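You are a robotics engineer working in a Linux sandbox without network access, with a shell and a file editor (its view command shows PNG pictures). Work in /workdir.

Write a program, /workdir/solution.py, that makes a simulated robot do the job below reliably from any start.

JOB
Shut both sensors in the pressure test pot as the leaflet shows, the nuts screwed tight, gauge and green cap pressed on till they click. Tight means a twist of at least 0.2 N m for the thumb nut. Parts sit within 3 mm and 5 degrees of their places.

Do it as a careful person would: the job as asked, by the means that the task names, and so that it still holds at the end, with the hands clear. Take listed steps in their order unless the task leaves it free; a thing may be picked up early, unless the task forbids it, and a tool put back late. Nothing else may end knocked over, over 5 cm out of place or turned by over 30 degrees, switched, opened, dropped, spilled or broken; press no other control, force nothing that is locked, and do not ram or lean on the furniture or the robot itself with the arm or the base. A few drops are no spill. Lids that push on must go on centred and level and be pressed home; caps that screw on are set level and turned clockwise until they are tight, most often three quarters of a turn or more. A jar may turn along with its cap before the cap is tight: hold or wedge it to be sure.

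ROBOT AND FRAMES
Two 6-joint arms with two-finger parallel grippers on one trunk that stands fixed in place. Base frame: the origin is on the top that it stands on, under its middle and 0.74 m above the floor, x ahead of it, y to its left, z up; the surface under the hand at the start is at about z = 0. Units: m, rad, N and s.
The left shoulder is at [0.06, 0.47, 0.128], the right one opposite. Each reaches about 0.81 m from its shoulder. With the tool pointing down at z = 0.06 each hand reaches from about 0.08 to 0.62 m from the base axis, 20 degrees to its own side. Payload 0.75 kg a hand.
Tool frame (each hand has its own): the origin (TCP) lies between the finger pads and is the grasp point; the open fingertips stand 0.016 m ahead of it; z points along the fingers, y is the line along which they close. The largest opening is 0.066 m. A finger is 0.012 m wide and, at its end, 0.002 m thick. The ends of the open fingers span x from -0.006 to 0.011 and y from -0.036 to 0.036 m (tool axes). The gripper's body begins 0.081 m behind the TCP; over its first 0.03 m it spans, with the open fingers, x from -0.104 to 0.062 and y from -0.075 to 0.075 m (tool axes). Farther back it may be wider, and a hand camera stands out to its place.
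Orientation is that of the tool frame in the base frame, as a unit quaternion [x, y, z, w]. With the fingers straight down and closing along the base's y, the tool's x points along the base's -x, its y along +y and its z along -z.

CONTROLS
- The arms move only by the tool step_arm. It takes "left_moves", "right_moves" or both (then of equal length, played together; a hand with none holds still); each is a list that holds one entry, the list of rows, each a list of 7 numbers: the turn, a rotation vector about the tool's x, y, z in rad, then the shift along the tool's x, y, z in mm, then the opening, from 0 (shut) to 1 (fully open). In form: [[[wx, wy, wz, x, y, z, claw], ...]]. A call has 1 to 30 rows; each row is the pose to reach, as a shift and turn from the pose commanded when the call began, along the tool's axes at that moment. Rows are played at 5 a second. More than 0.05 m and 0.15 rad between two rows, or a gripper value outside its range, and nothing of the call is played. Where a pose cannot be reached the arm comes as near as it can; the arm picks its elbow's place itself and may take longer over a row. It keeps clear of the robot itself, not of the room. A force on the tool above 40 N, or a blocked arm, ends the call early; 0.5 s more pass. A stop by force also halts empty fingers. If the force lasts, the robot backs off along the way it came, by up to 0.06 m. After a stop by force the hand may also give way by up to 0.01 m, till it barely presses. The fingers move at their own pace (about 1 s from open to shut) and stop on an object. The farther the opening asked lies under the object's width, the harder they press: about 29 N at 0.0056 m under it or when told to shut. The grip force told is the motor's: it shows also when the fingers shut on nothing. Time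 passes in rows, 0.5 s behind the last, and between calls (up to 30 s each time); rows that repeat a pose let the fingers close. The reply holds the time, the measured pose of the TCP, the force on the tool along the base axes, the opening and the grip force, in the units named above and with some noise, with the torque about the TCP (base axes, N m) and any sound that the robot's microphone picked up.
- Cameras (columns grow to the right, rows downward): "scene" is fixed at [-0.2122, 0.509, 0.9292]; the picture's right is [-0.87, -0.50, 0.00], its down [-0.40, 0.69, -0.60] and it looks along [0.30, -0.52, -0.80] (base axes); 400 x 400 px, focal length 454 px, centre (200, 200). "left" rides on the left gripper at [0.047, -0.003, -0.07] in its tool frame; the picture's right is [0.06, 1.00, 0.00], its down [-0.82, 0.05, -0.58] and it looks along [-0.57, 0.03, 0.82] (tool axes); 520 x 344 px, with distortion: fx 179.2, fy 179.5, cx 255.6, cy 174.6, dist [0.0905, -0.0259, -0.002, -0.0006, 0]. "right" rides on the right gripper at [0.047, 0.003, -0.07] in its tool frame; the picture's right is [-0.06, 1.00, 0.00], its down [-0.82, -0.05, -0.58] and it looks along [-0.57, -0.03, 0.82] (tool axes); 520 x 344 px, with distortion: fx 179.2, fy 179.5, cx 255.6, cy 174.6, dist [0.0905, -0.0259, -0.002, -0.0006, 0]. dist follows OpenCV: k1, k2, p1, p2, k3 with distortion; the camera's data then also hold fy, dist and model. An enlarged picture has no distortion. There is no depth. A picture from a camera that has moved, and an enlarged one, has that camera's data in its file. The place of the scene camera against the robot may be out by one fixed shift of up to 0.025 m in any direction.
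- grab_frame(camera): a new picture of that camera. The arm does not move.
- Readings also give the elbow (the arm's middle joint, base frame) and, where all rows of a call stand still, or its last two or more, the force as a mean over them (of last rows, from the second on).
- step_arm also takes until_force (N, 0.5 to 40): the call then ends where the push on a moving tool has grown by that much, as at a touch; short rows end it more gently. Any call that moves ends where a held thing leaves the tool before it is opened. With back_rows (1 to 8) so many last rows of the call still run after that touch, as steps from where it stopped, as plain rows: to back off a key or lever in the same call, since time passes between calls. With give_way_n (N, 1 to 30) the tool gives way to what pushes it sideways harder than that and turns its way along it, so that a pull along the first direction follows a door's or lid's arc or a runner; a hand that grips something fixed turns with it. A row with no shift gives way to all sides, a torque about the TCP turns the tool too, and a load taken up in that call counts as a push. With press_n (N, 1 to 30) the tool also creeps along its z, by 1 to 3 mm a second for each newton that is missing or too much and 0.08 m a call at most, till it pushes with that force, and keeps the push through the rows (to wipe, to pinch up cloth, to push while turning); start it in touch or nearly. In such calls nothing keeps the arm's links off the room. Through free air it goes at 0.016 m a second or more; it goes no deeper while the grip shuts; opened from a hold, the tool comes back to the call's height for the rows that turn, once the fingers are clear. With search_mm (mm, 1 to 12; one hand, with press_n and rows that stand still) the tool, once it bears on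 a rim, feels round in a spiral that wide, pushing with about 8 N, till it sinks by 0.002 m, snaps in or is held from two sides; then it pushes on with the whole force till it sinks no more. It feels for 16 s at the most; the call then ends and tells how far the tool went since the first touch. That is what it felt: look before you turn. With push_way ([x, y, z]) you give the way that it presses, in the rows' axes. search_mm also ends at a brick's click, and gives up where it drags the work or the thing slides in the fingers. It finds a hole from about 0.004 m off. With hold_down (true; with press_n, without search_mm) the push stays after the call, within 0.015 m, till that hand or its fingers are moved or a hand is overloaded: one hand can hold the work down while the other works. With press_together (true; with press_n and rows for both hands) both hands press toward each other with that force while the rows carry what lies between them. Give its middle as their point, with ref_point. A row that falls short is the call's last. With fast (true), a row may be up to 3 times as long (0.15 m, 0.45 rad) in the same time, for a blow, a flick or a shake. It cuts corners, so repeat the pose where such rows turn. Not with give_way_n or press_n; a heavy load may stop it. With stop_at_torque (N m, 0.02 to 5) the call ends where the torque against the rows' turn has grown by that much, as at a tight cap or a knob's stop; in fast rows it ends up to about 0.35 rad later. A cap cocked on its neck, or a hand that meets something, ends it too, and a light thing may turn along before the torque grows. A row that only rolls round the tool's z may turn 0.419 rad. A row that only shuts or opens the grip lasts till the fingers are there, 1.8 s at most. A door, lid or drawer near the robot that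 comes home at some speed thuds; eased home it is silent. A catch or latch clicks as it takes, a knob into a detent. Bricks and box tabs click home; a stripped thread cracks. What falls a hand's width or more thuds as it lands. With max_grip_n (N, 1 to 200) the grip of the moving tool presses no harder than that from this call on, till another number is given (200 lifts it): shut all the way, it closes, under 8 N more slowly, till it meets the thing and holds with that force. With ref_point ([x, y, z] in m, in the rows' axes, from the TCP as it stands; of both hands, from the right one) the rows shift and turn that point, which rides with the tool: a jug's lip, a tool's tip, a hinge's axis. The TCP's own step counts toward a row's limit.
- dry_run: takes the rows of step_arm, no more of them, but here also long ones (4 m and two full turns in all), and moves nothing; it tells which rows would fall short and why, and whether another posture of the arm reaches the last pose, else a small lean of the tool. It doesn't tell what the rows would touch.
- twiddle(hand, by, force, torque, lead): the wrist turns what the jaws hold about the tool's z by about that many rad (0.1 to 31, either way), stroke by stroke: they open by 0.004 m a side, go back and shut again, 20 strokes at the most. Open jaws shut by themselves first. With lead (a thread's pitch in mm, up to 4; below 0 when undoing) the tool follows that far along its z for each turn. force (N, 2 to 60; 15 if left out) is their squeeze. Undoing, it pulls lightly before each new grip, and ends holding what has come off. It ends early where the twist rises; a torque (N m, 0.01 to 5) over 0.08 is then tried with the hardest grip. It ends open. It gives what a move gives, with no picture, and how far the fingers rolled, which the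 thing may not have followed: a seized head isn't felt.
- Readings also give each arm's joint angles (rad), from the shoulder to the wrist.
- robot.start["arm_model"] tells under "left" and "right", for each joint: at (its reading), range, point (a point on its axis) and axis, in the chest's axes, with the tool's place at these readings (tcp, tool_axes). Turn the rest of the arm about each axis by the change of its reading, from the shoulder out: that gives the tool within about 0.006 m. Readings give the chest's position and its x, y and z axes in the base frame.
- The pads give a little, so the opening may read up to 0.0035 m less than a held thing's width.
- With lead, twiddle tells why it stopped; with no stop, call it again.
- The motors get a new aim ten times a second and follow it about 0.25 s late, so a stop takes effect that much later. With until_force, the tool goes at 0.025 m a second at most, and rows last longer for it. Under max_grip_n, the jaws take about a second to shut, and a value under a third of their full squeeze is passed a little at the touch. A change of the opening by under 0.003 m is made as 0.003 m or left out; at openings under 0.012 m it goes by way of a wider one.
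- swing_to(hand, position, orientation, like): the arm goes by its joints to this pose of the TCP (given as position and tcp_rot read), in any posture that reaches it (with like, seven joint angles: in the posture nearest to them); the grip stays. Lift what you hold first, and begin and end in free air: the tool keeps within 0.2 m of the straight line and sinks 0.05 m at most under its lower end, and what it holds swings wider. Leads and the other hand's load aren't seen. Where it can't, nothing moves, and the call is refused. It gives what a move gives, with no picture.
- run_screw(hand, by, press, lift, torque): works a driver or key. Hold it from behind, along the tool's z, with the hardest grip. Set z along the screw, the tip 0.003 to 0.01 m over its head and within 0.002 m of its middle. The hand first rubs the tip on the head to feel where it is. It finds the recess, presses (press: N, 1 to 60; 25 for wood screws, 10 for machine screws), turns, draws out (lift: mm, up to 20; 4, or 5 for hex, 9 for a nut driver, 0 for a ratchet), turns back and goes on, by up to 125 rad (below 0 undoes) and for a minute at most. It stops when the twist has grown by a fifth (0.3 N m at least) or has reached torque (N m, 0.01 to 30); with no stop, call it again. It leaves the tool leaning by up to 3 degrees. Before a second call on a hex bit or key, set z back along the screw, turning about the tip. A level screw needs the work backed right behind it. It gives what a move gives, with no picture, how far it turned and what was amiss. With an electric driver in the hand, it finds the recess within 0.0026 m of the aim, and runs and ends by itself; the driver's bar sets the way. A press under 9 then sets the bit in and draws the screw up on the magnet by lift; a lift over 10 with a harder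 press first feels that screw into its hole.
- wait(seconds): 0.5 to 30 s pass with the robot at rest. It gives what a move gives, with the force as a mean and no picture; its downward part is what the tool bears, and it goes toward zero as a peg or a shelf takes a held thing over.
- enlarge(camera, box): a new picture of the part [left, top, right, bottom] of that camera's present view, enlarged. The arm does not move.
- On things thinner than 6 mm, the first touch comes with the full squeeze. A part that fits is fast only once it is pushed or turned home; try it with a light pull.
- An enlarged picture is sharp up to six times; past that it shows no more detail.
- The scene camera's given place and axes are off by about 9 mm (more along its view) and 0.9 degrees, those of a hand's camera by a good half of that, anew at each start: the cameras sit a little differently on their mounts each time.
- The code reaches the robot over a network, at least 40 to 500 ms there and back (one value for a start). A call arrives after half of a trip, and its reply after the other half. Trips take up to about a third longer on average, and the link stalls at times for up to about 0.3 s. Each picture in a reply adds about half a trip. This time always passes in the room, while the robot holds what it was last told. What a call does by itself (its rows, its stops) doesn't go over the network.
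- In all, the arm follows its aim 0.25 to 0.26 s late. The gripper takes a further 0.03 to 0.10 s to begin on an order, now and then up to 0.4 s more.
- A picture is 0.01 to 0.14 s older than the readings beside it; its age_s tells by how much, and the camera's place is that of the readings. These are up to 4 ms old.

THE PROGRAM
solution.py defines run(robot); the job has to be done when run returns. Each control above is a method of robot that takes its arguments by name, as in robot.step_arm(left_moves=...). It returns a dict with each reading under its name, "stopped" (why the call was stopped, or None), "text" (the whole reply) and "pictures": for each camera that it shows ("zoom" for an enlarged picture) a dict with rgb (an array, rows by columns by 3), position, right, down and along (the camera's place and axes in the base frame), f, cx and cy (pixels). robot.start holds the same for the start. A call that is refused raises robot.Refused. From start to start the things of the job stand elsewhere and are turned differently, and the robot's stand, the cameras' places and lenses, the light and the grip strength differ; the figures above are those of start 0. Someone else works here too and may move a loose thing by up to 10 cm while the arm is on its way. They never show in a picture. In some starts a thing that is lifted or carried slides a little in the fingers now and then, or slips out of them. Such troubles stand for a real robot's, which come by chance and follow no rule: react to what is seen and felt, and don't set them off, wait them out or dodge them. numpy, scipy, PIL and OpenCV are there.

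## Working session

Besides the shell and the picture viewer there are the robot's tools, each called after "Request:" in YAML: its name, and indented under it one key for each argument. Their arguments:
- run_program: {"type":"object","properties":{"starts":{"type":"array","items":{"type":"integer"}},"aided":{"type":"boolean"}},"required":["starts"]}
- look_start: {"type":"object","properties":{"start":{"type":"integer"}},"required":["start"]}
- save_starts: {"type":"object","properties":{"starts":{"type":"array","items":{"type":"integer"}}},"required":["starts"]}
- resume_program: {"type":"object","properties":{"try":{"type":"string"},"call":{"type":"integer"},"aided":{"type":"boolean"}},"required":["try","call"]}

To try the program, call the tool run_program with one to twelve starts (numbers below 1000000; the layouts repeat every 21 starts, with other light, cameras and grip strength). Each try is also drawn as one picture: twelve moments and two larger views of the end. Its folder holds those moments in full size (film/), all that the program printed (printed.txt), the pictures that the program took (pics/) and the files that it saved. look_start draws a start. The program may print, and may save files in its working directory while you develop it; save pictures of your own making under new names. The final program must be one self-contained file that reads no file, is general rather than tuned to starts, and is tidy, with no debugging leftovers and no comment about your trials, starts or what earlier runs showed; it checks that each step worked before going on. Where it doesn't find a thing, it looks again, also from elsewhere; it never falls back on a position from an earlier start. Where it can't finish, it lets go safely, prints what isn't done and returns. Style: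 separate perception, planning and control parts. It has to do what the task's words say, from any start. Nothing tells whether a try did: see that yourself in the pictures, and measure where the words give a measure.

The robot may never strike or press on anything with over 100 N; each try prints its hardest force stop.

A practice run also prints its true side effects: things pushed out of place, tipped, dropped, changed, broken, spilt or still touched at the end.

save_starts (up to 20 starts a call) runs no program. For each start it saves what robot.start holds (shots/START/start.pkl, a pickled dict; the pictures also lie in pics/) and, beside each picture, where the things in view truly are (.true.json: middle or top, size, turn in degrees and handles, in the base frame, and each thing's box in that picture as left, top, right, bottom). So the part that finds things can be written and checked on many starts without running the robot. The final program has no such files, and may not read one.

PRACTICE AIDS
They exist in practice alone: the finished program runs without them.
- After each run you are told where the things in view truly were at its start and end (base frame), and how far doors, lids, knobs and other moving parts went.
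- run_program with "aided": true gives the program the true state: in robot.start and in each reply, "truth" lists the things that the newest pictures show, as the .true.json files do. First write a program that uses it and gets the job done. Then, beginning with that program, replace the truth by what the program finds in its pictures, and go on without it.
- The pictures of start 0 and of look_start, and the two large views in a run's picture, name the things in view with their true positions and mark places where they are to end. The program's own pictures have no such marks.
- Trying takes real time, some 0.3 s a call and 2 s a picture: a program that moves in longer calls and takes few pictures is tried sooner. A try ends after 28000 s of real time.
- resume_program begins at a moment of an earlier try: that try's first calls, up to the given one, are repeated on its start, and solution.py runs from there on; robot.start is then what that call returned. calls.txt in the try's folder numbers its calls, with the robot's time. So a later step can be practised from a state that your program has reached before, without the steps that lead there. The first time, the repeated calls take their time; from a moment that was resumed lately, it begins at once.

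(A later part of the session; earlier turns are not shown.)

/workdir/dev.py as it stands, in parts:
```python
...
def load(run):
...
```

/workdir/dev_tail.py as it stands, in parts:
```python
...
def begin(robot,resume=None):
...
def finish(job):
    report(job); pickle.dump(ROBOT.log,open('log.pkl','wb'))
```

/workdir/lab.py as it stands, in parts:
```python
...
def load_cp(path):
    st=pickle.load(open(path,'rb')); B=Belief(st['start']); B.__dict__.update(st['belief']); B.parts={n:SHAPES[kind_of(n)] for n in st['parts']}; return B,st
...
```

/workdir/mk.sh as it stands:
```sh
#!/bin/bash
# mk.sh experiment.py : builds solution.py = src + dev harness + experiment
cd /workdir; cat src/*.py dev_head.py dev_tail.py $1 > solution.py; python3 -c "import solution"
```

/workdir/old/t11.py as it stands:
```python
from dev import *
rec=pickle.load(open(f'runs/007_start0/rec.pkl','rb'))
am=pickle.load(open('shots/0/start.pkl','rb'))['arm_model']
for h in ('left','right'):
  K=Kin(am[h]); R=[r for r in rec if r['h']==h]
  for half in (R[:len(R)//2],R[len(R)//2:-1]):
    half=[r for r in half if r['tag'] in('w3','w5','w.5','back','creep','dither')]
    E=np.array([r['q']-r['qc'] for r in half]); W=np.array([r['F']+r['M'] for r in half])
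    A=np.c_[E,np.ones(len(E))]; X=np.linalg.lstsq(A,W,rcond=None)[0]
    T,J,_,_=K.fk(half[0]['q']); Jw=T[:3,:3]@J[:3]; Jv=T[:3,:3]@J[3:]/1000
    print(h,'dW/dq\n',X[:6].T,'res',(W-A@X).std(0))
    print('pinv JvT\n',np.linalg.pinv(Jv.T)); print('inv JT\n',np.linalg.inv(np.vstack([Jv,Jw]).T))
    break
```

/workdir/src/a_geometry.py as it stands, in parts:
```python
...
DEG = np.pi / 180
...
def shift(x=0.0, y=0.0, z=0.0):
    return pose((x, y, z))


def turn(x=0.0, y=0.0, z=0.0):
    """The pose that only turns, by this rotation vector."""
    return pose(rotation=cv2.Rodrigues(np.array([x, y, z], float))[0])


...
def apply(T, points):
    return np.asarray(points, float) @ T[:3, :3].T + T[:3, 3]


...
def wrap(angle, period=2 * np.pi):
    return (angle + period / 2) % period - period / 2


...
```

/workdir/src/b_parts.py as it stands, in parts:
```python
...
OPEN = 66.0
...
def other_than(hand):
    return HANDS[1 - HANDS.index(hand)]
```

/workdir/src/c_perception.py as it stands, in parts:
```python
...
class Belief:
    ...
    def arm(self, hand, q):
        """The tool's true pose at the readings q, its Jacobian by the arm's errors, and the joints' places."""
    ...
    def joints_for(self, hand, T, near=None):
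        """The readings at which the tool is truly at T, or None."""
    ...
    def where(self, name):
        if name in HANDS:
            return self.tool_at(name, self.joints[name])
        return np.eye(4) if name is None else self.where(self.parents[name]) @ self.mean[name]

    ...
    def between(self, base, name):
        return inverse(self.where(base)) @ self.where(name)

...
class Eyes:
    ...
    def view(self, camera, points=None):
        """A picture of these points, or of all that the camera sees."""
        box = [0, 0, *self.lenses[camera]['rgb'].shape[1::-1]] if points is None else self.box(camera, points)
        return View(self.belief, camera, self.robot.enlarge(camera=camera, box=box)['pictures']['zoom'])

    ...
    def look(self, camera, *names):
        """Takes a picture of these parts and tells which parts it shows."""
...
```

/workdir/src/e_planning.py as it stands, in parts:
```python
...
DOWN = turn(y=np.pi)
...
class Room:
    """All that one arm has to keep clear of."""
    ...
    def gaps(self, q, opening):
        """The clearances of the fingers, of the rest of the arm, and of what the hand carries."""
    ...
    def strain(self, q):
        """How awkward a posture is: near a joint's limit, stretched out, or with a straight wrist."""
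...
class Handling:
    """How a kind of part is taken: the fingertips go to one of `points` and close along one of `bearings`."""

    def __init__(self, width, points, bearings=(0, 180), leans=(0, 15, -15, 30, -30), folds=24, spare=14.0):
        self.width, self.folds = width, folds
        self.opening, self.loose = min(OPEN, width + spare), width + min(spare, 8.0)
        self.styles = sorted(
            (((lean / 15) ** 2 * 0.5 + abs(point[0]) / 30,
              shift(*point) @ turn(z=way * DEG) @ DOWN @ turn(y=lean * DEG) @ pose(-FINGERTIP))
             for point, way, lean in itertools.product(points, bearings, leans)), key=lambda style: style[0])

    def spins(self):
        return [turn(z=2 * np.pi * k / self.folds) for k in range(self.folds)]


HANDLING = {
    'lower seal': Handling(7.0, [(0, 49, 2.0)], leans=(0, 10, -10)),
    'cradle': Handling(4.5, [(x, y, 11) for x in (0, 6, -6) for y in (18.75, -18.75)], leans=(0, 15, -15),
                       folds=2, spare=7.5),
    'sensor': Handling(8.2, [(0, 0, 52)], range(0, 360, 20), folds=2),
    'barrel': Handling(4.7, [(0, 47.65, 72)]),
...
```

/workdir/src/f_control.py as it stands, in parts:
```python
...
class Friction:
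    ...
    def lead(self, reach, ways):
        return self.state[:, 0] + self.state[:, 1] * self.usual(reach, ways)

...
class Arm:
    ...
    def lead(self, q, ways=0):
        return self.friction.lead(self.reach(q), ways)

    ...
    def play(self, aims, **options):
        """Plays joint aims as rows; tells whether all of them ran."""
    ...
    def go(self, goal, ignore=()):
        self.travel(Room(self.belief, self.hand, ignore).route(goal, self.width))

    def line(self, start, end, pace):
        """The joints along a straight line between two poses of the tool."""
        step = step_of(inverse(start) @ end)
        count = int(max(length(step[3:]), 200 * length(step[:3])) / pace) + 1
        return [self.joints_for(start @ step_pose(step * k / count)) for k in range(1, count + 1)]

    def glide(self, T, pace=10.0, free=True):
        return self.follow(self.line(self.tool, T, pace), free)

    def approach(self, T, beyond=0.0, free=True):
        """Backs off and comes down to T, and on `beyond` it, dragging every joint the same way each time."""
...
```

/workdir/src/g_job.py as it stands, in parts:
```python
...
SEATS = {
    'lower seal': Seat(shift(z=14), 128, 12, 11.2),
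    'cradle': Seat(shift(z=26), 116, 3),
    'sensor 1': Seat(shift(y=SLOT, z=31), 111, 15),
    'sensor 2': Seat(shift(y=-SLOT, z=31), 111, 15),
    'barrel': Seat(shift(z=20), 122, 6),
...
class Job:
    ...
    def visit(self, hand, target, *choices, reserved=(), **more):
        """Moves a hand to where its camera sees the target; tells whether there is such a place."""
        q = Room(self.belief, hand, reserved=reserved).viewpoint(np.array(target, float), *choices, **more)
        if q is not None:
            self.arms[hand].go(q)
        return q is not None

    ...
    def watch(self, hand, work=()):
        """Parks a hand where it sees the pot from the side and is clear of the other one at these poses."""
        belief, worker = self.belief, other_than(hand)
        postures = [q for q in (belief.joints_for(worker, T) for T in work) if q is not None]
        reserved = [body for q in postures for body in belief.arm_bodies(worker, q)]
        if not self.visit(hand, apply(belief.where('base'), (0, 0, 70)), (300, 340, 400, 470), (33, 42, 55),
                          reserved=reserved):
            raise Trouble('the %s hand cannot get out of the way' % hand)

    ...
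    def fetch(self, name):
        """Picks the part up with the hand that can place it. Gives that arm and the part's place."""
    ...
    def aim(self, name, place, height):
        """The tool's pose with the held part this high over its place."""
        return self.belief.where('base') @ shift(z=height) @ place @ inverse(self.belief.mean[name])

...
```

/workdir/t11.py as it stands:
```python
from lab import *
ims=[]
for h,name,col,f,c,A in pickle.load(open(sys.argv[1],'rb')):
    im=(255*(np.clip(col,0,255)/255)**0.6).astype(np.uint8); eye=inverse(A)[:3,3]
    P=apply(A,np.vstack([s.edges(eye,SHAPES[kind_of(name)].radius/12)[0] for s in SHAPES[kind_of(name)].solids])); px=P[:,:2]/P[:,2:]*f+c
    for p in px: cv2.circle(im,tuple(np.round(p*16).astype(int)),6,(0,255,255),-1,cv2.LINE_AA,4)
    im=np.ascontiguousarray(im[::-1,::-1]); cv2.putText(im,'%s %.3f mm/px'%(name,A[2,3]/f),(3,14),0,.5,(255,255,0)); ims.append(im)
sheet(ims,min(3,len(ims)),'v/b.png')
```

View /workdir/v/a.png

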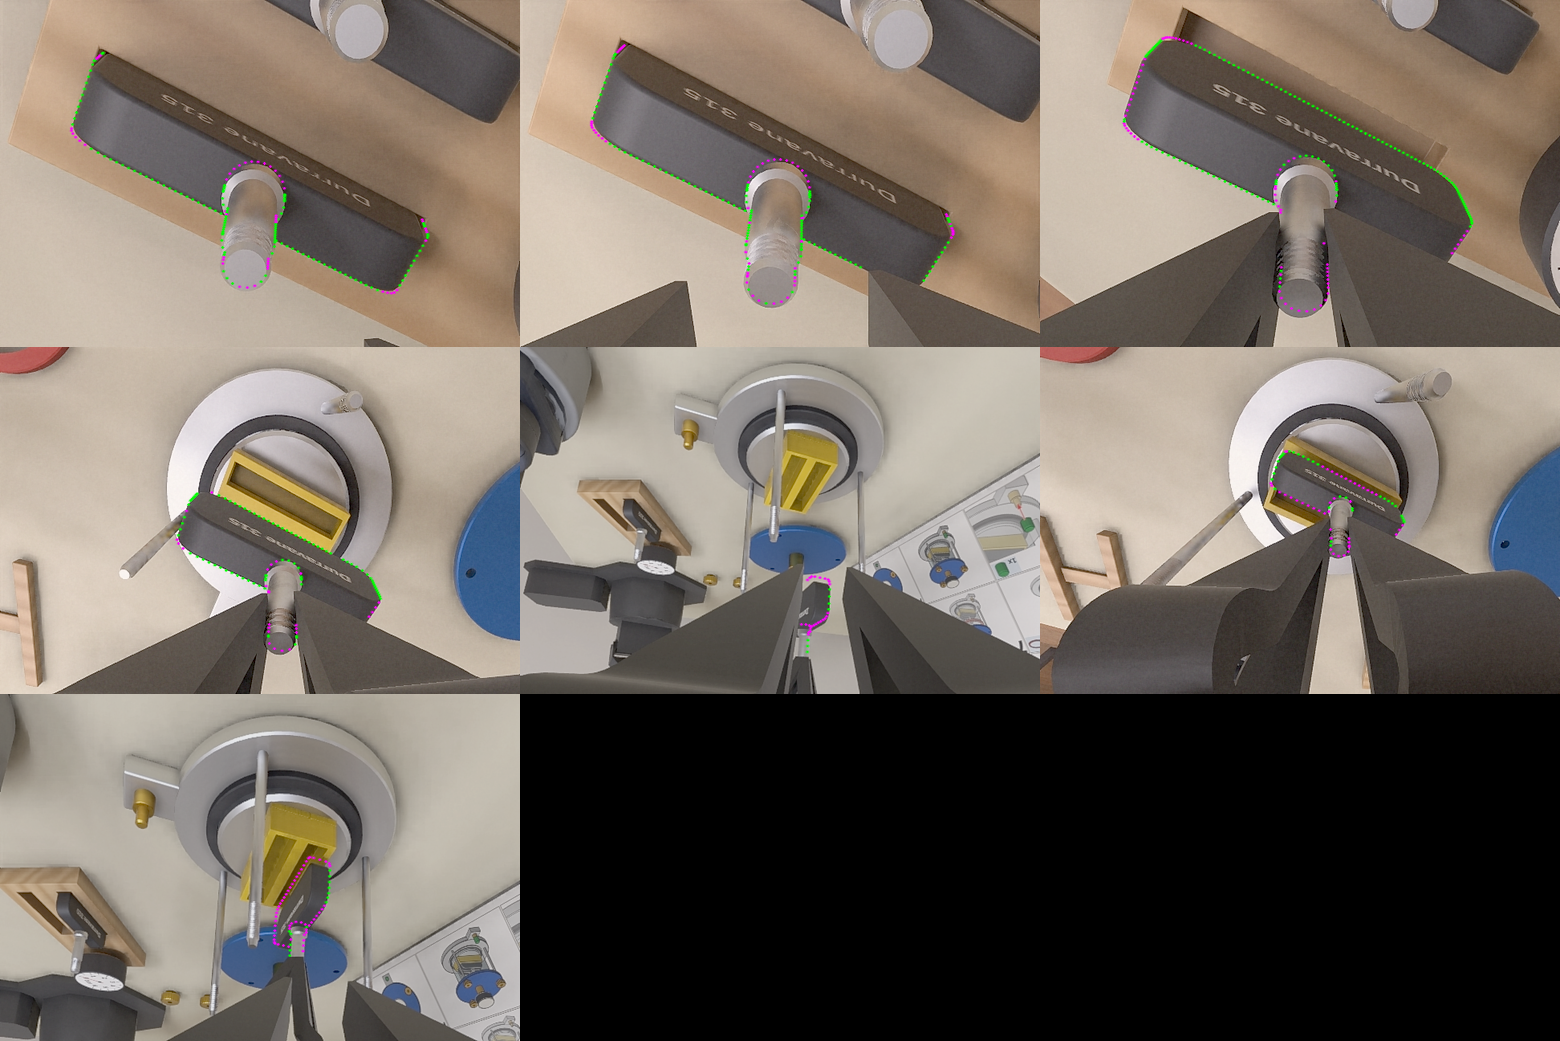

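```bash
cd /workdir; python3 - <<'E'
s=open('src/e_planning.py').read()
s=s.replace("Handling(8.2, [(0, 0, 52)], range(0, 360, 20), folds=2)","Handling(12.0, [(x, 0, 20) for x in (0, 20, -20, 24, -24)], leans=(0, 15, -15), folds=2, spare=8)")
open('src/e_planning.py','w').write(s)
s=open('src/g_job.py').read()
s=s.replace("""        if not self.visit(hand, apply(belief.where('base'), (0, 0, 70))""","""        self.arms[hand].opening = OPEN
        if not self.visit(hand, apply(belief.where('base'), (0, 0, 70))""")
open('src/g_job.py','w').write(s)
E
cat > x.py <<'E'
def run(robot):
    job=begin(robot,'/workdir/runs/026_start0/cp_cradle.pkl'); B=job.belief; shots=[]
    try:
        name='sensor 1'; arm,place=job.fetch(name); hand=arm.hand; o='left'; side=-1
        for roll,lean in ((90,0),(0,0),(45,0),(90,30)):
            T=shift(230,side*110,240)@turn(z=-side*90*DEG)@DOWN@turn(y=-lean*DEG)@turn(z=roll*DEG)
            arm.go(B.joints_for(hand,T))
            if not shots: job.visit(o,(230,side*90,225),(230,270),(0,10),heading=side*90*DEG,turns=[0])
            job.eyes.look(hand,name)
            v=job.eyes.view(o,apply(B.where(name),np.vstack([B.parts[name].points,[[0,0,-5]]])))
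            shots.append((hand,name,v.colour,v.f,v.centre,B.between(o+' camera',name)))
        job.watch(o)
        arm.go(B.joints_for(hand,job.aim(name,place,111))); arm.glide(job.aim(name,place,40))
        T=job.aim(name,place,35); P=B.mean[name][:3,3]; R=B.where('base')[:3,:3]
        def off(T): return R.T@(apply(arm.tool,P)-apply(T,P))
        A=[];Bv=[];C=[];S=[]
        for i in range(14):
            arm.approach(T,4,free=False); A.append(off(shift(z=-4)@T))
            arm.approach(T); S.append(off(T)); U=shift(z=-4)@arm.tool; arm.glide(U,2,free=False); Bv.append(off(U))
            arm.approach(T); S.append(off(T)); U=shift(z=-4)@arm.tool
            q0=arm.joints; path=arm.line(arm.tool,U,2); ways=np.sign(path[-1]-q0)*(np.abs(path[-1]-q0)>2e-3)
            arm.play([q+arm.lead(q,ways) for q in path+path[-1:]]+[path[-1]+arm.lead(path[-1])]); C.append(off(U))
        print('dq',(path[-1]-q0)*1e3)
        for t,X in (('approach+4',A),('approach',S),('glide',Bv),('thresh',C)): print(t,np.mean(X,0),np.std(X,0)); print(np.array(X).T)
    except Exception: traceback.print_exc(file=__import__('sys').stdout)
    pickle.dump(shots,open('under.pkl','wb'))
    finish(job)
E
./mk.sh x.py
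```

```text
(no output)
```

Request:
resume_program:
  try: "026_start0"
  call: 75
  aided: true

```text
start 0: the program ran to its end; ended at 167 s after 0 calls; force stops 0; side effects: none; picture: runs/027_start0/film.png
truly, at the start (base frame, m): test pot base middle [0.195, -0.022, 0.065], turned -90.0 degrees; lower seal middle [0.031, 0.144, 0.012], turned -80.0 degrees; sensor cradle middle [-0.01, 0.258, 0.01], turned -88.0 degrees; finished sensor middle [0.041, -0.19, 0.038], turned -68.0 degrees; finished sensor middle [0.072, -0.177, 0.038], turned -68.0 degrees; clear barrel middle [0.189, 0.306, 0.045], turned -89.0 degrees; upper seal middle [0.254, 0.171, 0.004], turned -85.0 degrees; pot lid middle [0.273, -0.213, 0.018], turned -80.0 degrees; thumb nut middle [0.216, -0.366, 0.008], turned -96.0 degrees; thumb nut middle [0.164, -0.373, 0.008], turned -81.0 degrees; thumb nut middle [0.292, -0.349, 0.008], turned -85.0 degrees; pressure gauge middle [0.085, -0.254, 0.027], turned -68.0 degrees; safety goggles middle [0.6, 0.54, 0.037], turned -76.0 degrees; sensor holder middle [0.068, -0.212, 0.008], turned -68.0 degrees; leaflet middle [0.499, -0.048, 0.133], turned -98.0 degrees
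truly, at the end (base frame, m): test pot base middle [0.195, -0.022, 0.065], turned -90.0 degrees; lower seal middle [0.21, -0.021, 0.017], turned -73.0 degrees; sensor cradle middle [0.21, -0.025, 0.038], turned 91.0 degrees; finished sensor middle [0.041, -0.19, 0.038], turned -68.0 degrees; finished sensor middle [0.072, -0.177, 0.038], turned -68.0 degrees; clear barrel middle [0.189, 0.306, 0.045], turned -89.0 degrees; upper seal middle [0.254, 0.171, 0.004], turned -85.0 degrees; pot lid middle [0.273, -0.213, 0.018], turned -80.0 degrees; thumb nut middle [0.216, -0.366, 0.008], turned -96.0 degrees; thumb nut middle [0.164, -0.373, 0.008], turned -81.0 degrees; thumb nut middle [0.292, -0.349, 0.008], turned -85.0 degrees; pressure gauge middle [0.085, -0.254, 0.027], turned -68.0 degrees; sensor holder middle [0.068, -0.212, 0.008], turned -68.0 degrees; leaflet middle [0.499, -0.048, 0.133], turned -98.0 degrees; seal rest middle [0.032, 0.144, 0.005], turned -79.0 degrees
Traceback (most recent call last):
  File "solution.py", line 1507, in run
    name='sensor 1'; arm,place=job.fetch(name); hand=arm.hand; o='left'; side=-1
                               ~~~~~~~~~^^^^^^
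  File "solution.py", line 1284, in fetch
    raise Trouble('no hand can bring the %s to its place' % name)
<run_path>.Trouble: no hand can bring the sensor 1 to its place
  base [-0.1  0.6 -0.4]  lower seal [-0.5 -0.1 -1.5]  cradle [ 0.1  4.1 -0.8]  sensor 1 [-0.2 -0.9  0.2]  sensor 2 [-0.6 -1.3  0.2]  barrel [0.3 0.4 0.2]  upper seal [-0.3  0.8 -0.8]  lid [-0.5  0.1 -0.4]  nut 1 [-0.3 -0.7 -0. ]  nut 2 [-0.2 -0.7 -0. ]  nut 3 [-0.2 -0.9 -0.4]  gauge [-0.2 -0.5  0.4]  holder [-1.2  0.1  0.5]  leaflet [-2.5  0.1  0. ]
   left [ 0.71  0.88  0.08 -2.31 -0.11  1.42 -0.   -0.02 -0.46  0.01 -0.28  0.  ] cam [ 0.27 -0.02  0.2  -6.   -1.47  1.64] fr [-1.12 -4.84  1.8   0.95 -2.89 -0.6 ] [0.9  1.09 1.03 0.85 1.05 0.9 ]
   right [ 1.09  1.03 -0.51 -2.62 -0.42  0.08 -0.   -0.09  0.26 -0.13 -0.47 -0.  ] cam [ 0.12 -0.03 -0.49  3.75  1.08 -5.04] fr [-0.01  2.41  4.81  0.62 -5.8  -0.55] [0.97 1.   1.15 0.96 0.97 0.84]
```

```bash
cd /workdir; cut -c1-230 runs/027_start0/printed.txt | head -40; python3 t11.py runs/027_start0/under.pkl
```

```text
Traceback (most recent call last):
  File "solution.py", line 1507, in run
    name='sensor 1'; arm,place=job.fetch(name); hand=arm.hand; o='left'; side=-1
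                               ~~~~~~~~~^^^^^^
  File "solution.py", line 1284, in fetch
    raise Trouble('no hand can bring the %s to its place' % name)
<run_path>.Trouble: no hand can bring the sensor 1 to its place
  base [-0.1  0.6 -0.4]  lower seal [-0.5 -0.1 -1.5]  cradle [ 0.1  4.1 -0.8]  sensor 1 [-0.2 -0.9  0.2]  sensor 2 [-0.6 -1.3  0.2]  barrel [0.3 0.4 0.2]  upper seal [-0.3  0.8 -0.8]  lid [-0.5  0.1 -0.4]  nut 1 [-0.3 -0.7 -0. ]  
   left [ 0.71  0.88  0.08 -2.31 -0.11  1.42 -0.   -0.02 -0.46  0.01 -0.28  0.  ] cam [ 0.27 -0.02  0.2  -6.   -1.47  1.64] fr [-1.12 -4.84  1.8   0.95 -2.89 -0.6 ] [0.9  1.09 1.03 0.85 1.05 0.9 ]
   right [ 1.09  1.03 -0.51 -2.62 -0.42  0.08 -0.   -0.09  0.26 -0.13 -0.47 -0.  ] cam [ 0.12 -0.03 -0.49  3.75  1.08 -5.04] fr [-0.01  2.41  4.81  0.62 -5.8  -0.55] [0.97 1.   1.15 0.96 0.97 0.84]Traceback (most recent call last):
  File "/workdir/t11.py", line 8, in <module>
    sheet(ims,min(3,len(ims)),'v/b.png')
    ~~~~~^^^^^^^^^^^^^^^^^^^^^^^^^^^^^^^
  File "/workdir/lab.py", line 26, in sheet
    h=max(i.shape[0] for i in ims); w=max(i.shape[1] for i in ims)
ValueError: max() iterable argument is empty
```

View /workdir/v/b.png

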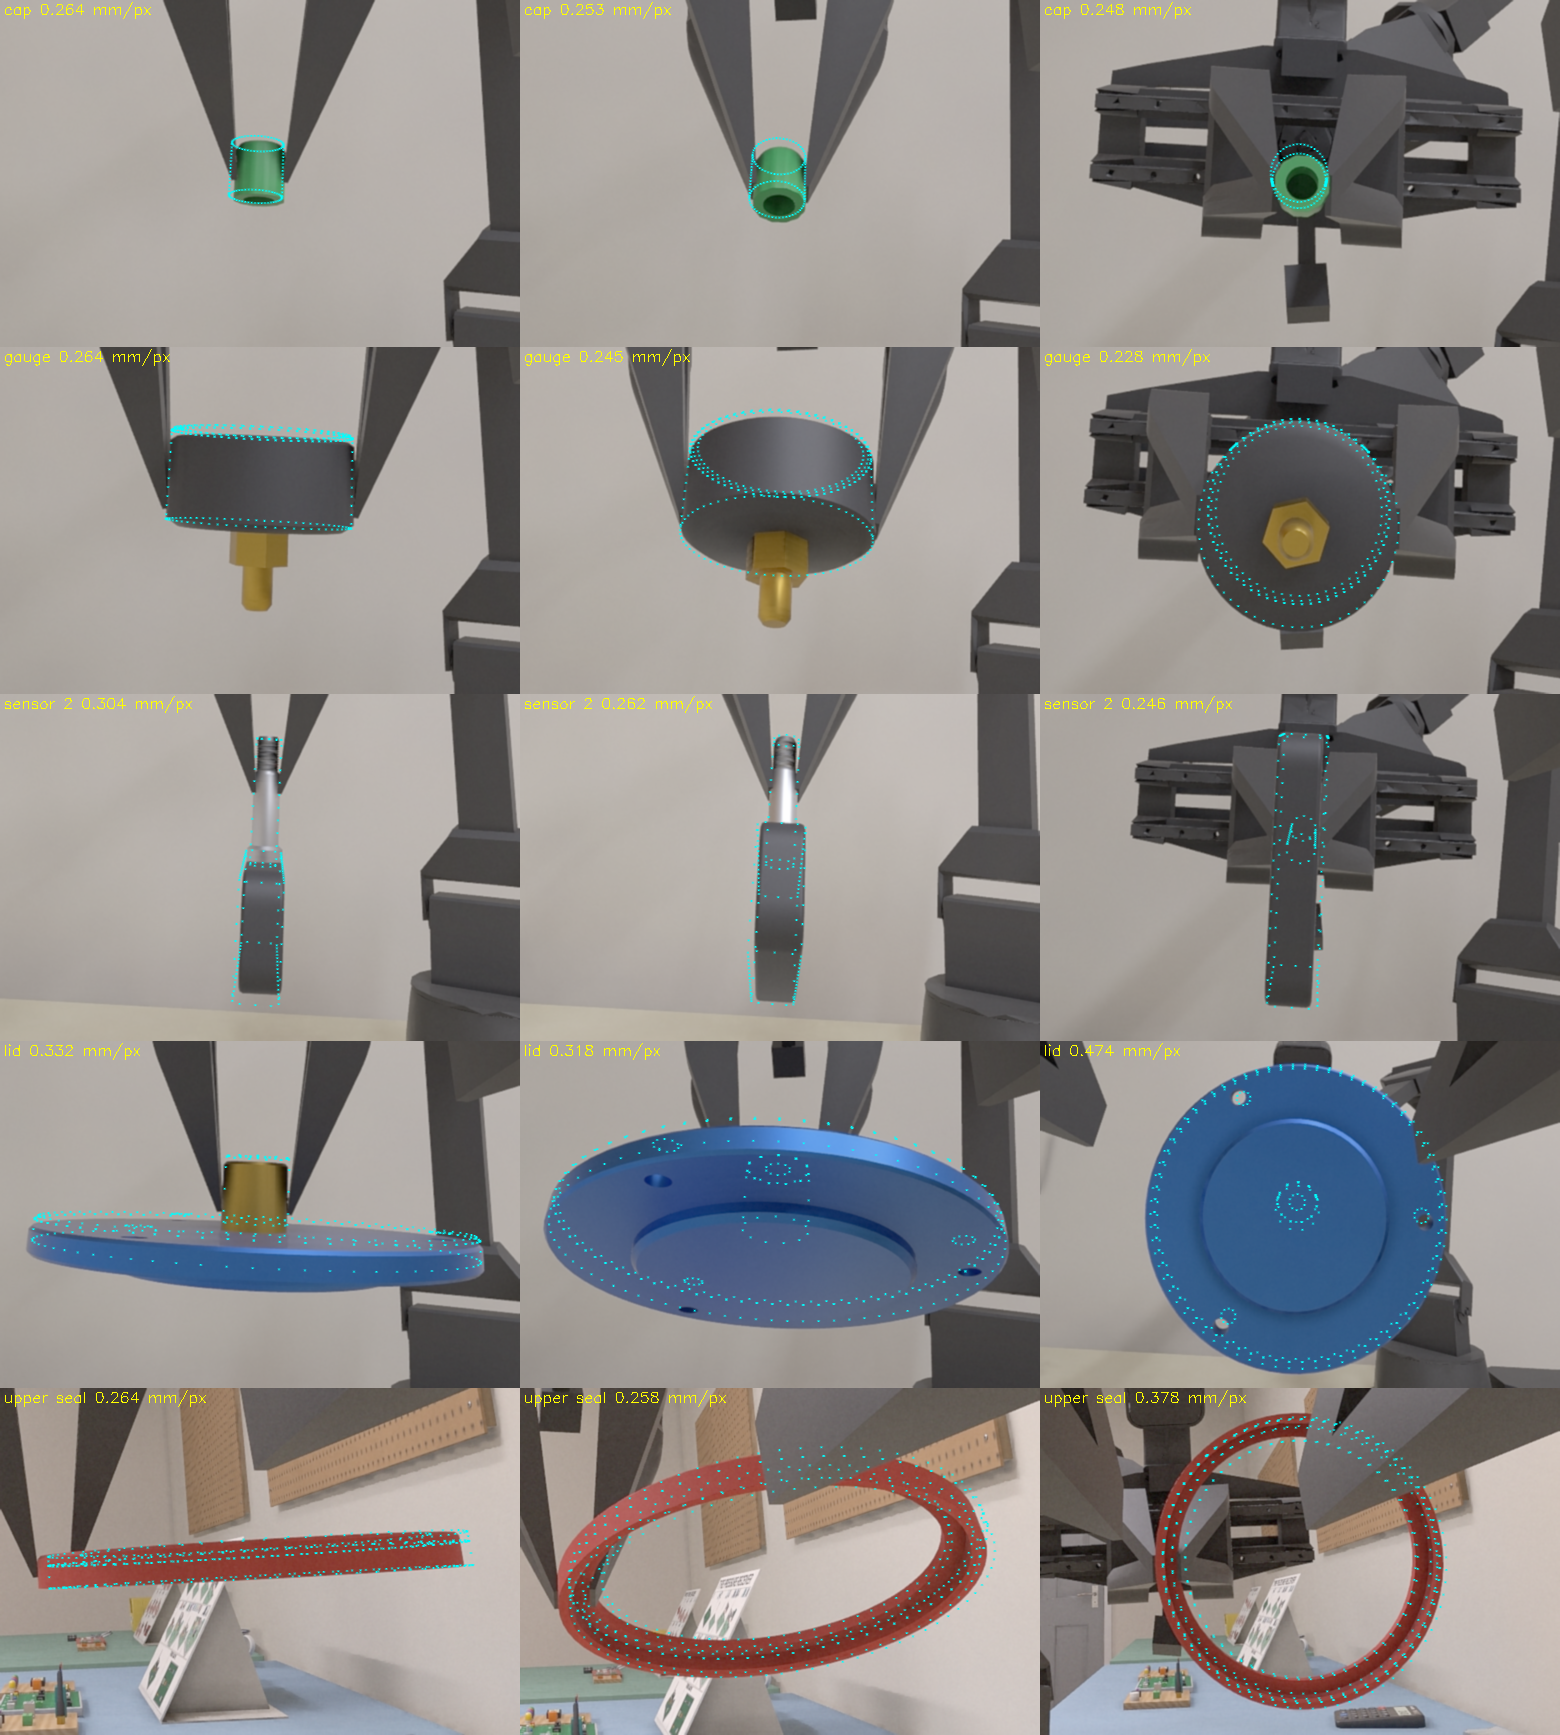

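```bash
cd /workdir; cat > t16.py <<'E'
from lab import *
B,st=load_cp('runs/026_start0/cp_cradle.pkl'); name='sensor 1'; seat=SEATS[name]; h=HANDLING['sensor']
hand='right'
room=Room(B,hand,ignore=(name,other_than(hand)))
def g(T,op):
    q=B.joints_for(hand,T)
    return None if q is None else (np.round(q,1),room.gaps(q,op),round(room.strain(q),1))
for aw,style in h.styles[:6]:
    for sp in h.spins(): print(round(aw,2),'take',g(B.where(name)@sp@style,h.opening),'put',g(B.where('base')@seat.place@sp@style,h.loose))
E
python3 t16.py; grep -c . runs/027_start0/calls.txt; tail -3 runs/027_start0/calls.txt; sed -n 73,76p runs/026_start0/calls.txt
```

```text
0.0 take (array([ 1.6, -0.1,  2.3,  0. ,  0.9,  2.8]), array([-3.79,  6.48, 40.  ]), 1.3) put (array([1.2, 0.5, 1.4, 0. , 1.2, 2.8]), array([ 4.94,  7.56, 40.  ]), 1.1)
0.0 take (array([ 1.6, -0. ,  2.3,  0. ,  0.9, -0.3]), array([-3.79,  6.48, 40.  ]), 0.0) put (array([ 1.2,  0.5,  1.4,  0. ,  1.3, -0.3]), array([ 4.94,  7.56, 40.  ]), 0.0)
0.0 take (array([ 1.6, -0. ,  2.3,  0. ,  0.9, -0.3]), array([-3.79,  6.48, 40.  ]), 0.0) put (array([ 1.2,  0.5,  1.4,  0. ,  1.3, -0.3]), array([ 4.94,  7.56, 40.  ]), 0.0)
0.0 take (array([ 1.6, -0.1,  2.3,  0. ,  0.9,  2.8]), array([-3.79,  6.48, 40.  ]), 1.3) put (array([1.2, 0.5, 1.4, 0. , 1.2, 2.8]), array([ 4.94,  7.56, 40.  ]), 1.1)
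0.5 take (array([ 1.5, -0.2,  2.5,  0.2,  0.6,  2.6]), array([-2.79,  7.31, 40.  ]), np.float64(0.6)) put (array([1.2, 0.3, 1.7, 0.2, 0.9, 2.7]), array([ 4.96,  1.32, 40.  ]), 0.4)
0.5 take (array([ 1.7,  0.1,  2.1, -0. ,  1.2, -0.2]), array([-3.08,  7.23, 40.  ]), 0.0) put (array([ 1.2,  0.7,  1.1, -0. ,  1.6, -0.3]), array([ 4.78,  1.32, 40.  ]), 0.3)
0.5 take (array([ 1.7,  0.1,  2.1, -0. ,  1.2,  2.9]), array([-3.24,  7.23, 40.  ]), 1.8) put (array([ 1.2,  0.7,  1.1, -0. ,  1.6,  2.8]), array([ 4.78,  5.89, 40.  ]), 1.5)
0.5 take (array([ 1.5, -0.2,  2.5,  0.2,  0.6, -0.5]), array([-3.2 ,  7.31, 40.  ]), np.float64(0.5)) put (array([ 1.2,  0.3,  1.7,  0.2,  0.9, -0.5]), array([ 4.81,  5.89, 40.  ]), 0.0)
0.5 take (array([ 1.7,  0.1,  2.1, -0. ,  1.2, -0.2]), array([-3.08,  7.23, 40.  ]), 0.0) put (array([ 1.2,  0.7,  1.1, -0. ,  1.6, -0.3]), array([ 4.78,  1.32, 40.  ]), 0.3)
0.5 take (array([ 1.5, -0.2,  2.5,  0.2,  0.6,  2.6]), array([-2.79,  7.31, 40.  ]), np.float64(0.6)) put (array([1.2, 0.3, 1.7, 0.2, 0.9, 2.7]), array([ 4.96,  1.32, 40.  ]), 0.4)
0.5 take (array([ 1.5, -0.2,  2.5,  0.2,  0.6, -0.5]), array([-3.2 ,  7.31, 40.  ]), np.float64(0.5)) put (array([ 1.2,  0.3,  1.7,  0.2,  0.9, -0.5]), array([ 4.81,  5.89, 40.  ]), 0.0)
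0.5 take (array([ 1.7,  0.1,  2.1, -0. ,  1.2,  2.9]), array([-3.24,  7.23, 40.  ]), 1.8) put (array([ 1.2,  0.7,  1.1, -0. ,  1.6,  2.8]), array([ 4.78,  5.89, 40.  ]), 1.5)
75
73 165.3 s step_arm
74 165.6 s enlarge
75 166.2 s enlarge
73 164.9 s step_arm
74 165.2 s enlarge
75 165.8 s enlarge
76 174.1 s step_arm
```

```bash
cd /workdir; python3 - <<'E'
s=open('src/e_planning.py').read()
s=s.replace("Handling(12.0, [(x, 0, 20) for x in (0, 20, -20, 24, -24)], leans=(0, 15, -15), folds=2, spare=8)","Handling(8.3, [(0, 0, 51)], (0, 180, 20, 200, -20, 160, 45, 225, -45, 135), folds=2, slack=4)")
s=s.replace("folds=24, spare=14.0):","folds=24, spare=14.0,\n                 slack=8.0):").replace("width + min(spare, 8.0)","width + min(spare, slack)")
s=s.replace("(((lean / 15) ** 2 * 0.5 + abs(point[0]) / 30,","(((lean / 15) ** 2 * 0.5 + abs(point[0]) / 30 + (abs(wrap(way, 180)) / 15 if folds == 2 else 0),")
open('src/e_planning.py','w').write(s)
E
python3 t16.py | head -4; ./mk.sh x.py
```

```text
0.0 take (array([ 1.6, -0.1,  2.3,  0. ,  1. ,  2.8]), array([ 8.12, 37.48, 40.  ]), 1.3) put (array([1.2, 0.4, 1.4, 0. , 1.3, 2.8]), array([18.3 , 15.06, 40.  ]), 1.1)
0.0 take (array([ 1.6, -0.1,  2.2,  0. ,  1. , -0.3]), array([ 8.12, 37.48, 40.  ]), 0.0) put (array([ 1.2,  0.5,  1.3,  0. ,  1.3, -0.3]), array([18.3 , 15.06, 40.  ]), 0.0)
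0.0 take (array([ 1.6, -0.1,  2.2,  0. ,  1. , -0.3]), array([ 8.12, 37.48, 40.  ]), 0.0) put (array([ 1.2,  0.5,  1.3,  0. ,  1.3, -0.3]), array([18.3 , 15.06, 40.  ]), 0.0)
0.0 take (array([ 1.6, -0.1,  2.3,  0. ,  1. ,  2.8]), array([ 8.12, 37.48, 40.  ]), 1.3) put (array([1.2, 0.4, 1.4, 0. , 1.3, 2.8]), array([18.3 , 15.06, 40.  ]), 1.1)
```

Request:
resume_program:
  try: "026_start0"
  call: 75
  aided: true

```text
start 0: the program ran to its end; ended at 392 s after 100 calls; force stops 0; side effects: tp sensor0 is still touched; picture: runs/028_start0/film.png
truly, at the start (base frame, m): test pot base middle [0.195, -0.022, 0.065], turned -90.0 degrees; lower seal middle [0.031, 0.144, 0.012], turned -80.0 degrees; sensor cradle middle [-0.01, 0.258, 0.01], turned -88.0 degrees; finished sensor middle [0.041, -0.19, 0.038], turned -68.0 degrees; finished sensor middle [0.072, -0.177, 0.038], turned -68.0 degrees; clear barrel middle [0.189, 0.306, 0.045], turned -89.0 degrees; upper seal middle [0.254, 0.171, 0.004], turned -85.0 degrees; pot lid middle [0.273, -0.213, 0.018], turned -80.0 degrees; thumb nut middle [0.216, -0.366, 0.008], turned -96.0 degrees; thumb nut middle [0.164, -0.373, 0.008], turned -81.0 degrees; thumb nut middle [0.292, -0.349, 0.008], turned -85.0 degrees; pressure gauge middle [0.085, -0.254, 0.027], turned -68.0 degrees; safety goggles middle [0.6, 0.54, 0.037], turned -76.0 degrees; sensor holder middle [0.068, -0.212, 0.008], turned -68.0 degrees; leaflet middle [0.499, -0.048, 0.133], turned -98.0 degrees
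truly, at the end (base frame, m): test pot base middle [0.198, -0.023, 0.065], turned -90.0 degrees; lower seal middle [0.213, -0.022, 0.017], turned -73.0 degrees; sensor cradle middle [0.213, -0.026, 0.038], turned 91.0 degrees; finished sensor middle [0.223, -0.024, 0.097], turned -90.0 degrees; finished sensor middle [0.072, -0.177, 0.038], turned -68.0 degrees; clear barrel middle [0.189, 0.306, 0.045], turned -89.0 degrees; upper seal middle [0.254, 0.171, 0.004], turned -85.0 degrees; pot lid middle [0.273, -0.213, 0.018], turned -80.0 degrees; thumb nut middle [0.216, -0.366, 0.008], turned -96.0 degrees; thumb nut middle [0.164, -0.373, 0.008], turned -81.0 degrees; thumb nut middle [0.292, -0.349, 0.008], turned -85.0 degrees; pressure gauge middle [0.085, -0.254, 0.027], turned -68.0 degrees; seal rest middle [0.032, 0.144, 0.005], turned -79.0 degrees; leaflet middle [0.499, -0.048, 0.133], turned -98.0 degrees; sensor holder middle [0.068, -0.212, 0.008], turned -68.0 degrees
sor 1:129/0.77/5 !lid:124/0.15/5
[95] look right sensor 1:108/0.71/1 !lower seal:36/0.53/1 !cradle:69/0.52/0
[98] look right sensor 1:117/0.69/0 !lid:56/0.11/0
[101] look right sensor 1:127/0.68/0 !upper seal:92/0.25/5
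dq [ -0.     2.29   9.86   0.02 -12.14  -0.14]
approach+4 [ 0.09  0.52 -0.18] [0.62 0.58 0.62]
[[-0.36  0.38  0.69 -0.42  1.13 -0.22  0.7  -0.3  -0.82 -0.48  0.09  0.19 -0.52  1.22]
 [ 1.05  0.94  1.01  1.27  1.26  0.88 -0.45  0.69 -0.19  0.62  0.09  0.35 -0.47  0.19]
 [-1.14 -1.05  0.24  0.67 -0.55  0.04 -0.82  0.62 -0.39 -0.98  0.45 -0.07 -0.08  0.51]]
approach [-0.06  0.05 -0.07] [0.92 0.7  0.82]
[[-1.66 -0.07  1.06 -0.4   0.65  0.28 -0.04 -0.39  0.17  1.15  1.66 -2.02 -0.16 -0.27 -0.52  0.17  1.4   0.49  0.08 -0.35 -0.98 -0.55 -0.89  1.73 -0.78 -1.46 -0.37
   0.35]
 [-0.25  1.38 -0.11 -0.71 -0.57  1.03  0.63 -0.9   0.41  0.81 -0.01 -0.04  0.18  0.38 -0.05  0.41 -0.78  0.48  0.17 -0.53  0.02  0.3   0.72  0.22 -2.27 -0.04  0.78
  -0.12]
 [ 0.36 -0.65 -2.03  0.42 -0.56  0.56 -0.73  1.23 -0.56 -0.23 -0.33  0.94  0.06 -0.24  1.43 -0.75 -0.55 -0.16  0.25  0.34  1.14 -1.25 -0.27 -1.65  0.94  0.55 -0.15
  -0.17]]
glide [ 0.23 -0.23 -1.23] [0.81 0.34 0.91]
[[ 0.44  0.65  0.62  0.59  2.14 -0.16 -0.47 -0.58  0.61 -0.75 -0.14 -0.32 -0.76  1.33]
 [ 0.47 -0.47  0.   -0.61 -0.39 -0.49 -0.06 -0.24 -0.51 -0.12  0.45 -0.66 -0.2  -0.41]
 [-2.81 -0.03  0.01 -1.32 -2.16 -1.53 -2.61 -1.32 -0.11 -0.34 -2.   -0.93 -0.62 -1.52]]
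thresh [ 0.4   0.05 -0.64] [0.65 0.57 0.75]
[[ 0.77  0.74  0.49 -0.39  0.01 -0.05 -0.17  0.66  1.01 -0.33  2.1   0.3  -0.24  0.74]
 [ 1.36  0.33 -0.56  0.22 -0.23 -0.14  0.27  0.17 -0.51 -0.56 -0.87  0.04  0.6   0.63]
 [-0.18 -0.19 -0.63 -0.51  0.15 -1.1   0.44 -2.68 -1.53 -0.52 -0.89 -0.1  -0.38 -0.79]]
  base [-0.4  0.2 -0.4]  lower seal [-0.7 -0.4 -1.5]  cradle [ 0.1  3.6 -0.6]  sensor 1 [-2.6  1.2 -0.4]  sensor 2 [-1.3 -1.9  0.5]  barrel [0.1 0.1 0.3]  upper seal [-0.6  0.4 -0.8]  lid [-0.9 -0.5 -0.4]  nut 1 [51.1  5.7 -0. ]  nut 2 [-0.8 -1.3 -0. ]  nut 3 [-0.7 -1.5 -0.4]  gauge [-0.8 -1.   0.5]  holder [-1.4 -0.4  0.6]  leaflet [-2.5  0.1  0. ]
   left [ 0.73  0.96 -0.01 -2.28 -0.1   1.43 -0.   -0.05 -0.43  0.   -0.29  0.  ] cam [ 0.27 -0.02  0.2  -6.   -1.47  1.65] fr [-1.04  1.9  -2.08 -3.75 -4.04  3.59] [0.91 1.02 1.03 0.82 1.   0.89]
   right [ 1.29  0.95 -0.38 -2.66 -0.41  0.4  -0.   -0.24  0.24 -0.05 -0.36 -0.  ] cam [ 0.12 -0.   -0.49  3.67  1.05 -5.08] fr [ 0.7  -0.64 -3.09 -0.27  3.92  0.35] [0.94 1.14 0.99 0.94 0.92 0.91]
```

```bash
cd /workdir; cut -c1-230 runs/028_start0/printed.txt | head -40; python3 t11.py runs/028_start0/under.pkl
```

```text
[77] pick sensor 1 right at [  39.58 -187.61   69.75] lean 0 q [ 1.62 -0.11  2.24  0.05  1.01 -0.31]
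[79] look right sensor 1:130/0.64/13
[82] look right sensor 1:175/0.73/3
[88] look right sensor 1:140/0.79/19
[88] held: width 6.8 vs plan [ 0.14 -0.92 -0.19 -2.66  0.02 -1.93] sd [0.14 0.18 0.14 0.15 0.14 0.27]
[92] look right sensor 1:129/0.77/5 !lid:124/0.15/5
[95] look right sensor 1:108/0.71/1 !lower seal:36/0.53/1 !cradle:69/0.52/0
[98] look right sensor 1:117/0.69/0 !lid:56/0.11/0
[101] look right sensor 1:127/0.68/0 !upper seal:92/0.25/5
dq [ -0.     2.29   9.86   0.02 -12.14  -0.14]
approach+4 [ 0.09  0.52 -0.18] [0.62 0.58 0.62]
[[-0.36  0.38  0.69 -0.42  1.13 -0.22  0.7  -0.3  -0.82 -0.48  0.09  0.19 -0.52  1.22]
 [ 1.05  0.94  1.01  1.27  1.26  0.88 -0.45  0.69 -0.19  0.62  0.09  0.35 -0.47  0.19]
 [-1.14 -1.05  0.24  0.67 -0.55  0.04 -0.82  0.62 -0.39 -0.98  0.45 -0.07 -0.08  0.51]]
approach [-0.06  0.05 -0.07] [0.92 0.7  0.82]
[[-1.66 -0.07  1.06 -0.4   0.65  0.28 -0.04 -0.39  0.17  1.15  1.66 -2.02 -0.16 -0.27 -0.52  0.17  1.4   0.49  0.08 -0.35 -0.98 -0.55 -0.89  1.73 -0.78 -1.46 -0.37
   0.35]
 [-0.25  1.38 -0.11 -0.71 -0.57  1.03  0.63 -0.9   0.41  0.81 -0.01 -0.04  0.18  0.38 -0.05  0.41 -0.78  0.48  0.17 -0.53  0.02  0.3   0.72  0.22 -2.27 -0.04  0.78
  -0.12]
 [ 0.36 -0.65 -2.03  0.42 -0.56  0.56 -0.73  1.23 -0.56 -0.23 -0.33  0.94  0.06 -0.24  1.43 -0.75 -0.55 -0.16  0.25  0.34  1.14 -1.25 -0.27 -1.65  0.94  0.55 -0.15
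  -0.17]]
glide [ 0.23 -0.23 -1.23] [0.81 0.34 0.91]
[[ 0.44  0.65  0.62  0.59  2.14 -0.16 -0.47 -0.58  0.61 -0.75 -0.14 -0.32 -0.76  1.33]
 [ 0.47 -0.47  0.   -0.61 -0.39 -0.49 -0.06 -0.24 -0.51 -0.12  0.45 -0.66 -0.2  -0.41]
 [-2.81 -0.03  0.01 -1.32 -2.16 -1.53 -2.61 -1.32 -0.11 -0.34 -2.   -0.93 -0.62 -1.52]]
thresh [ 0.4   0.05 -0.64] [0.65 0.57 0.75]
[[ 0.77  0.74  0.49 -0.39  0.01 -0.05 -0.17  0.66  1.01 -0.33  2.1   0.3  -0.24  0.74]
 [ 1.36  0.33 -0.56  0.22 -0.23 -0.14  0.27  0.17 -0.51 -0.56 -0.87  0.04  0.6   0.63]
 [-0.18 -0.19 -0.63 -0.51  0.15 -1.1   0.44 -2.68 -1.53 -0.52 -0.89 -0.1  -0.38 -0.79]]
  base [-0.4  0.2 -0.4]  lower seal [-0.7 -0.4 -1.5]  cradle [ 0.1  3.6 -0.6]  sensor 1 [-2.6  1.2 -0.4]  sensor 2 [-1.3 -1.9  0.5]  barrel [0.1 0.1 0.3]  upper seal [-0.6  0.4 -0.8]  lid [-0.9 -0.5 -0.4]  nut 1 [51.1  5.7 -0. ]  
   left [ 0.73  0.96 -0.01 -2.28 -0.1   1.43 -0.   -0.05 -0.43  0.   -0.29  0.  ] cam [ 0.27 -0.02  0.2  -6.   -1.47  1.65] fr [-1.04  1.9  -2.08 -3.75 -4.04  3.59] [0.91 1.02 1.03 0.82 1.   0.89]
   right [ 1.29  0.95 -0.38 -2.66 -0.41  0.4  -0.   -0.24  0.24 -0.05 -0.36 -0.  ] cam [ 0.12 -0.   -0.49  3.67  1.05 -5.08] fr [ 0.7  -0.64 -3.09 -0.27  3.92  0.35] [0.94 1.14 0.99 0.94 0.92 0.91]
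```

```bash
cd /workdir; python3 - <<'E'
import pickle
L=pickle.load(open('/workdir/runs/028_start0/log.pkl','rb')); last=None
for n,k,kw,r in L[:34]:
    b=[t['centre'] for t in r.get('truth') or [] if t['name']=='test pot base']
    print(n,k,list(kw)[0],r.get('left_position'),r.get('right_position'),b[:1])
E
```

```text
76 step_arm left_moves [0.1208, 0.1139, 0.2089] [0.1609, -0.1844, 0.2084] [[0.198, -0.023, 0.065]]
77 step_arm left_moves [0.1129, 0.1269, 0.2131] [0.1609, -0.1844, 0.2084] [[0.198, -0.023, 0.065]]
78 step_arm right_moves [0.1129, 0.1269, 0.2133] [0.0365, -0.1908, 0.1272] [[0.198, -0.023, 0.065]]
79 enlarge camera None None [[0.198, -0.023, 0.065]]
80 step_arm right_moves [0.113, 0.1269, 0.2134] [0.0356, -0.1914, 0.1062] [[0.198, -0.023, 0.065]]
81 step_arm right_moves [0.113, 0.1269, 0.2135] [0.0362, -0.1914, 0.0992] [[0.198, -0.023, 0.065]]
82 enlarge camera None None [[0.198, -0.023, 0.065]]
83 step_arm right_moves [0.113, 0.1269, 0.2136] [0.0356, -0.19, 0.08] [[0.198, -0.023, 0.065]]
84 step_arm right_moves [0.113, 0.1269, 0.2136] [0.0362, -0.1921, 0.0737] [[0.198, -0.023, 0.065]]
85 step_arm right_moves [0.1131, 0.127, 0.2139] [0.0364, -0.1909, 0.0729] [[0.198, -0.023, 0.065]]
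86 step_arm right_moves [0.1131, 0.127, 0.2139] [0.0364, -0.1906, 0.0729] [[0.198, -0.023, 0.065]]
87 step_arm right_moves [0.1131, 0.127, 0.214] [0.0362, -0.1896, 0.1033] [[0.198, -0.023, 0.065]]
88 enlarge camera None None [[0.198, -0.023, 0.065]]
89 step_arm right_moves [0.1132, 0.1271, 0.2141] [0.2269, -0.1129, 0.2437] [[0.198, -0.023, 0.065]]
90 step_arm right_moves [0.1132, 0.1271, 0.2141] [0.2264, -0.1128, 0.2439] [[0.198, -0.023, 0.065]]
91 step_arm left_moves [0.2437, 0.0655, 0.2567] [0.2265, -0.1128, 0.244] [[0.198, -0.023, 0.065]]
92 enlarge camera None None [[0.198, -0.023, 0.065]]
93 enlarge camera None None [[0.198, -0.023, 0.065]]
94 step_arm right_moves [0.2436, 0.0655, 0.2581] [0.2281, -0.1111, 0.244] [[0.198, -0.023, 0.065]]
95 enlarge camera None None [[0.198, -0.023, 0.065]]
96 enlarge camera None None [[0.198, -0.023, 0.065]]
97 step_arm right_moves [0.244, 0.0654, 0.2588] [0.2277, -0.1148, 0.2433] [[0.198, -0.023, 0.065]]
98 enlarge camera None None [[0.198, -0.023, 0.065]]
99 enlarge camera None None [[0.198, -0.023, 0.065]]
100 step_arm right_moves [0.244, 0.0654, 0.2592] [0.2287, -0.1127, 0.2486] [[0.198, -0.023, 0.065]]
101 enlarge camera None None [[0.198, -0.023, 0.065]]
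102 enlarge camera None None [[0.198, -0.023, 0.065]]
103 step_arm left_moves [0.1652, 0.1492, 0.2135] [0.2288, -0.1128, 0.2486] [[0.198, -0.023, 0.065]]
104 step_arm right_moves [0.1658, 0.1487, 0.2145] [0.2219, -0.0246, 0.2109] [[0.198, -0.023, 0.065]]
105 step_arm right_moves [0.1659, 0.1485, 0.2149] [0.2197, -0.0245, 0.1424] [[0.198, -0.023, 0.065]]
106 step_arm right_moves [0.1663, 0.1486, 0.2152] [0.2217, -0.0242, 0.1328] [[0.198, -0.023, 0.065]]
107 step_arm right_moves [0.1663, 0.1485, 0.2153] [0.2204, -0.0232, 0.1383] [[0.198, -0.023, 0.065]]
108 step_arm right_moves [0.1664, 0.1485, 0.2154] [0.2209, -0.0233, 0.1315] [[0.198, -0.023, 0.065]]
109 step_arm right_moves [0.1665, 0.1484, 0.2155] [0.2219, -0.0248, 0.1373] [[0.198, -0.023, 0.065]]
```

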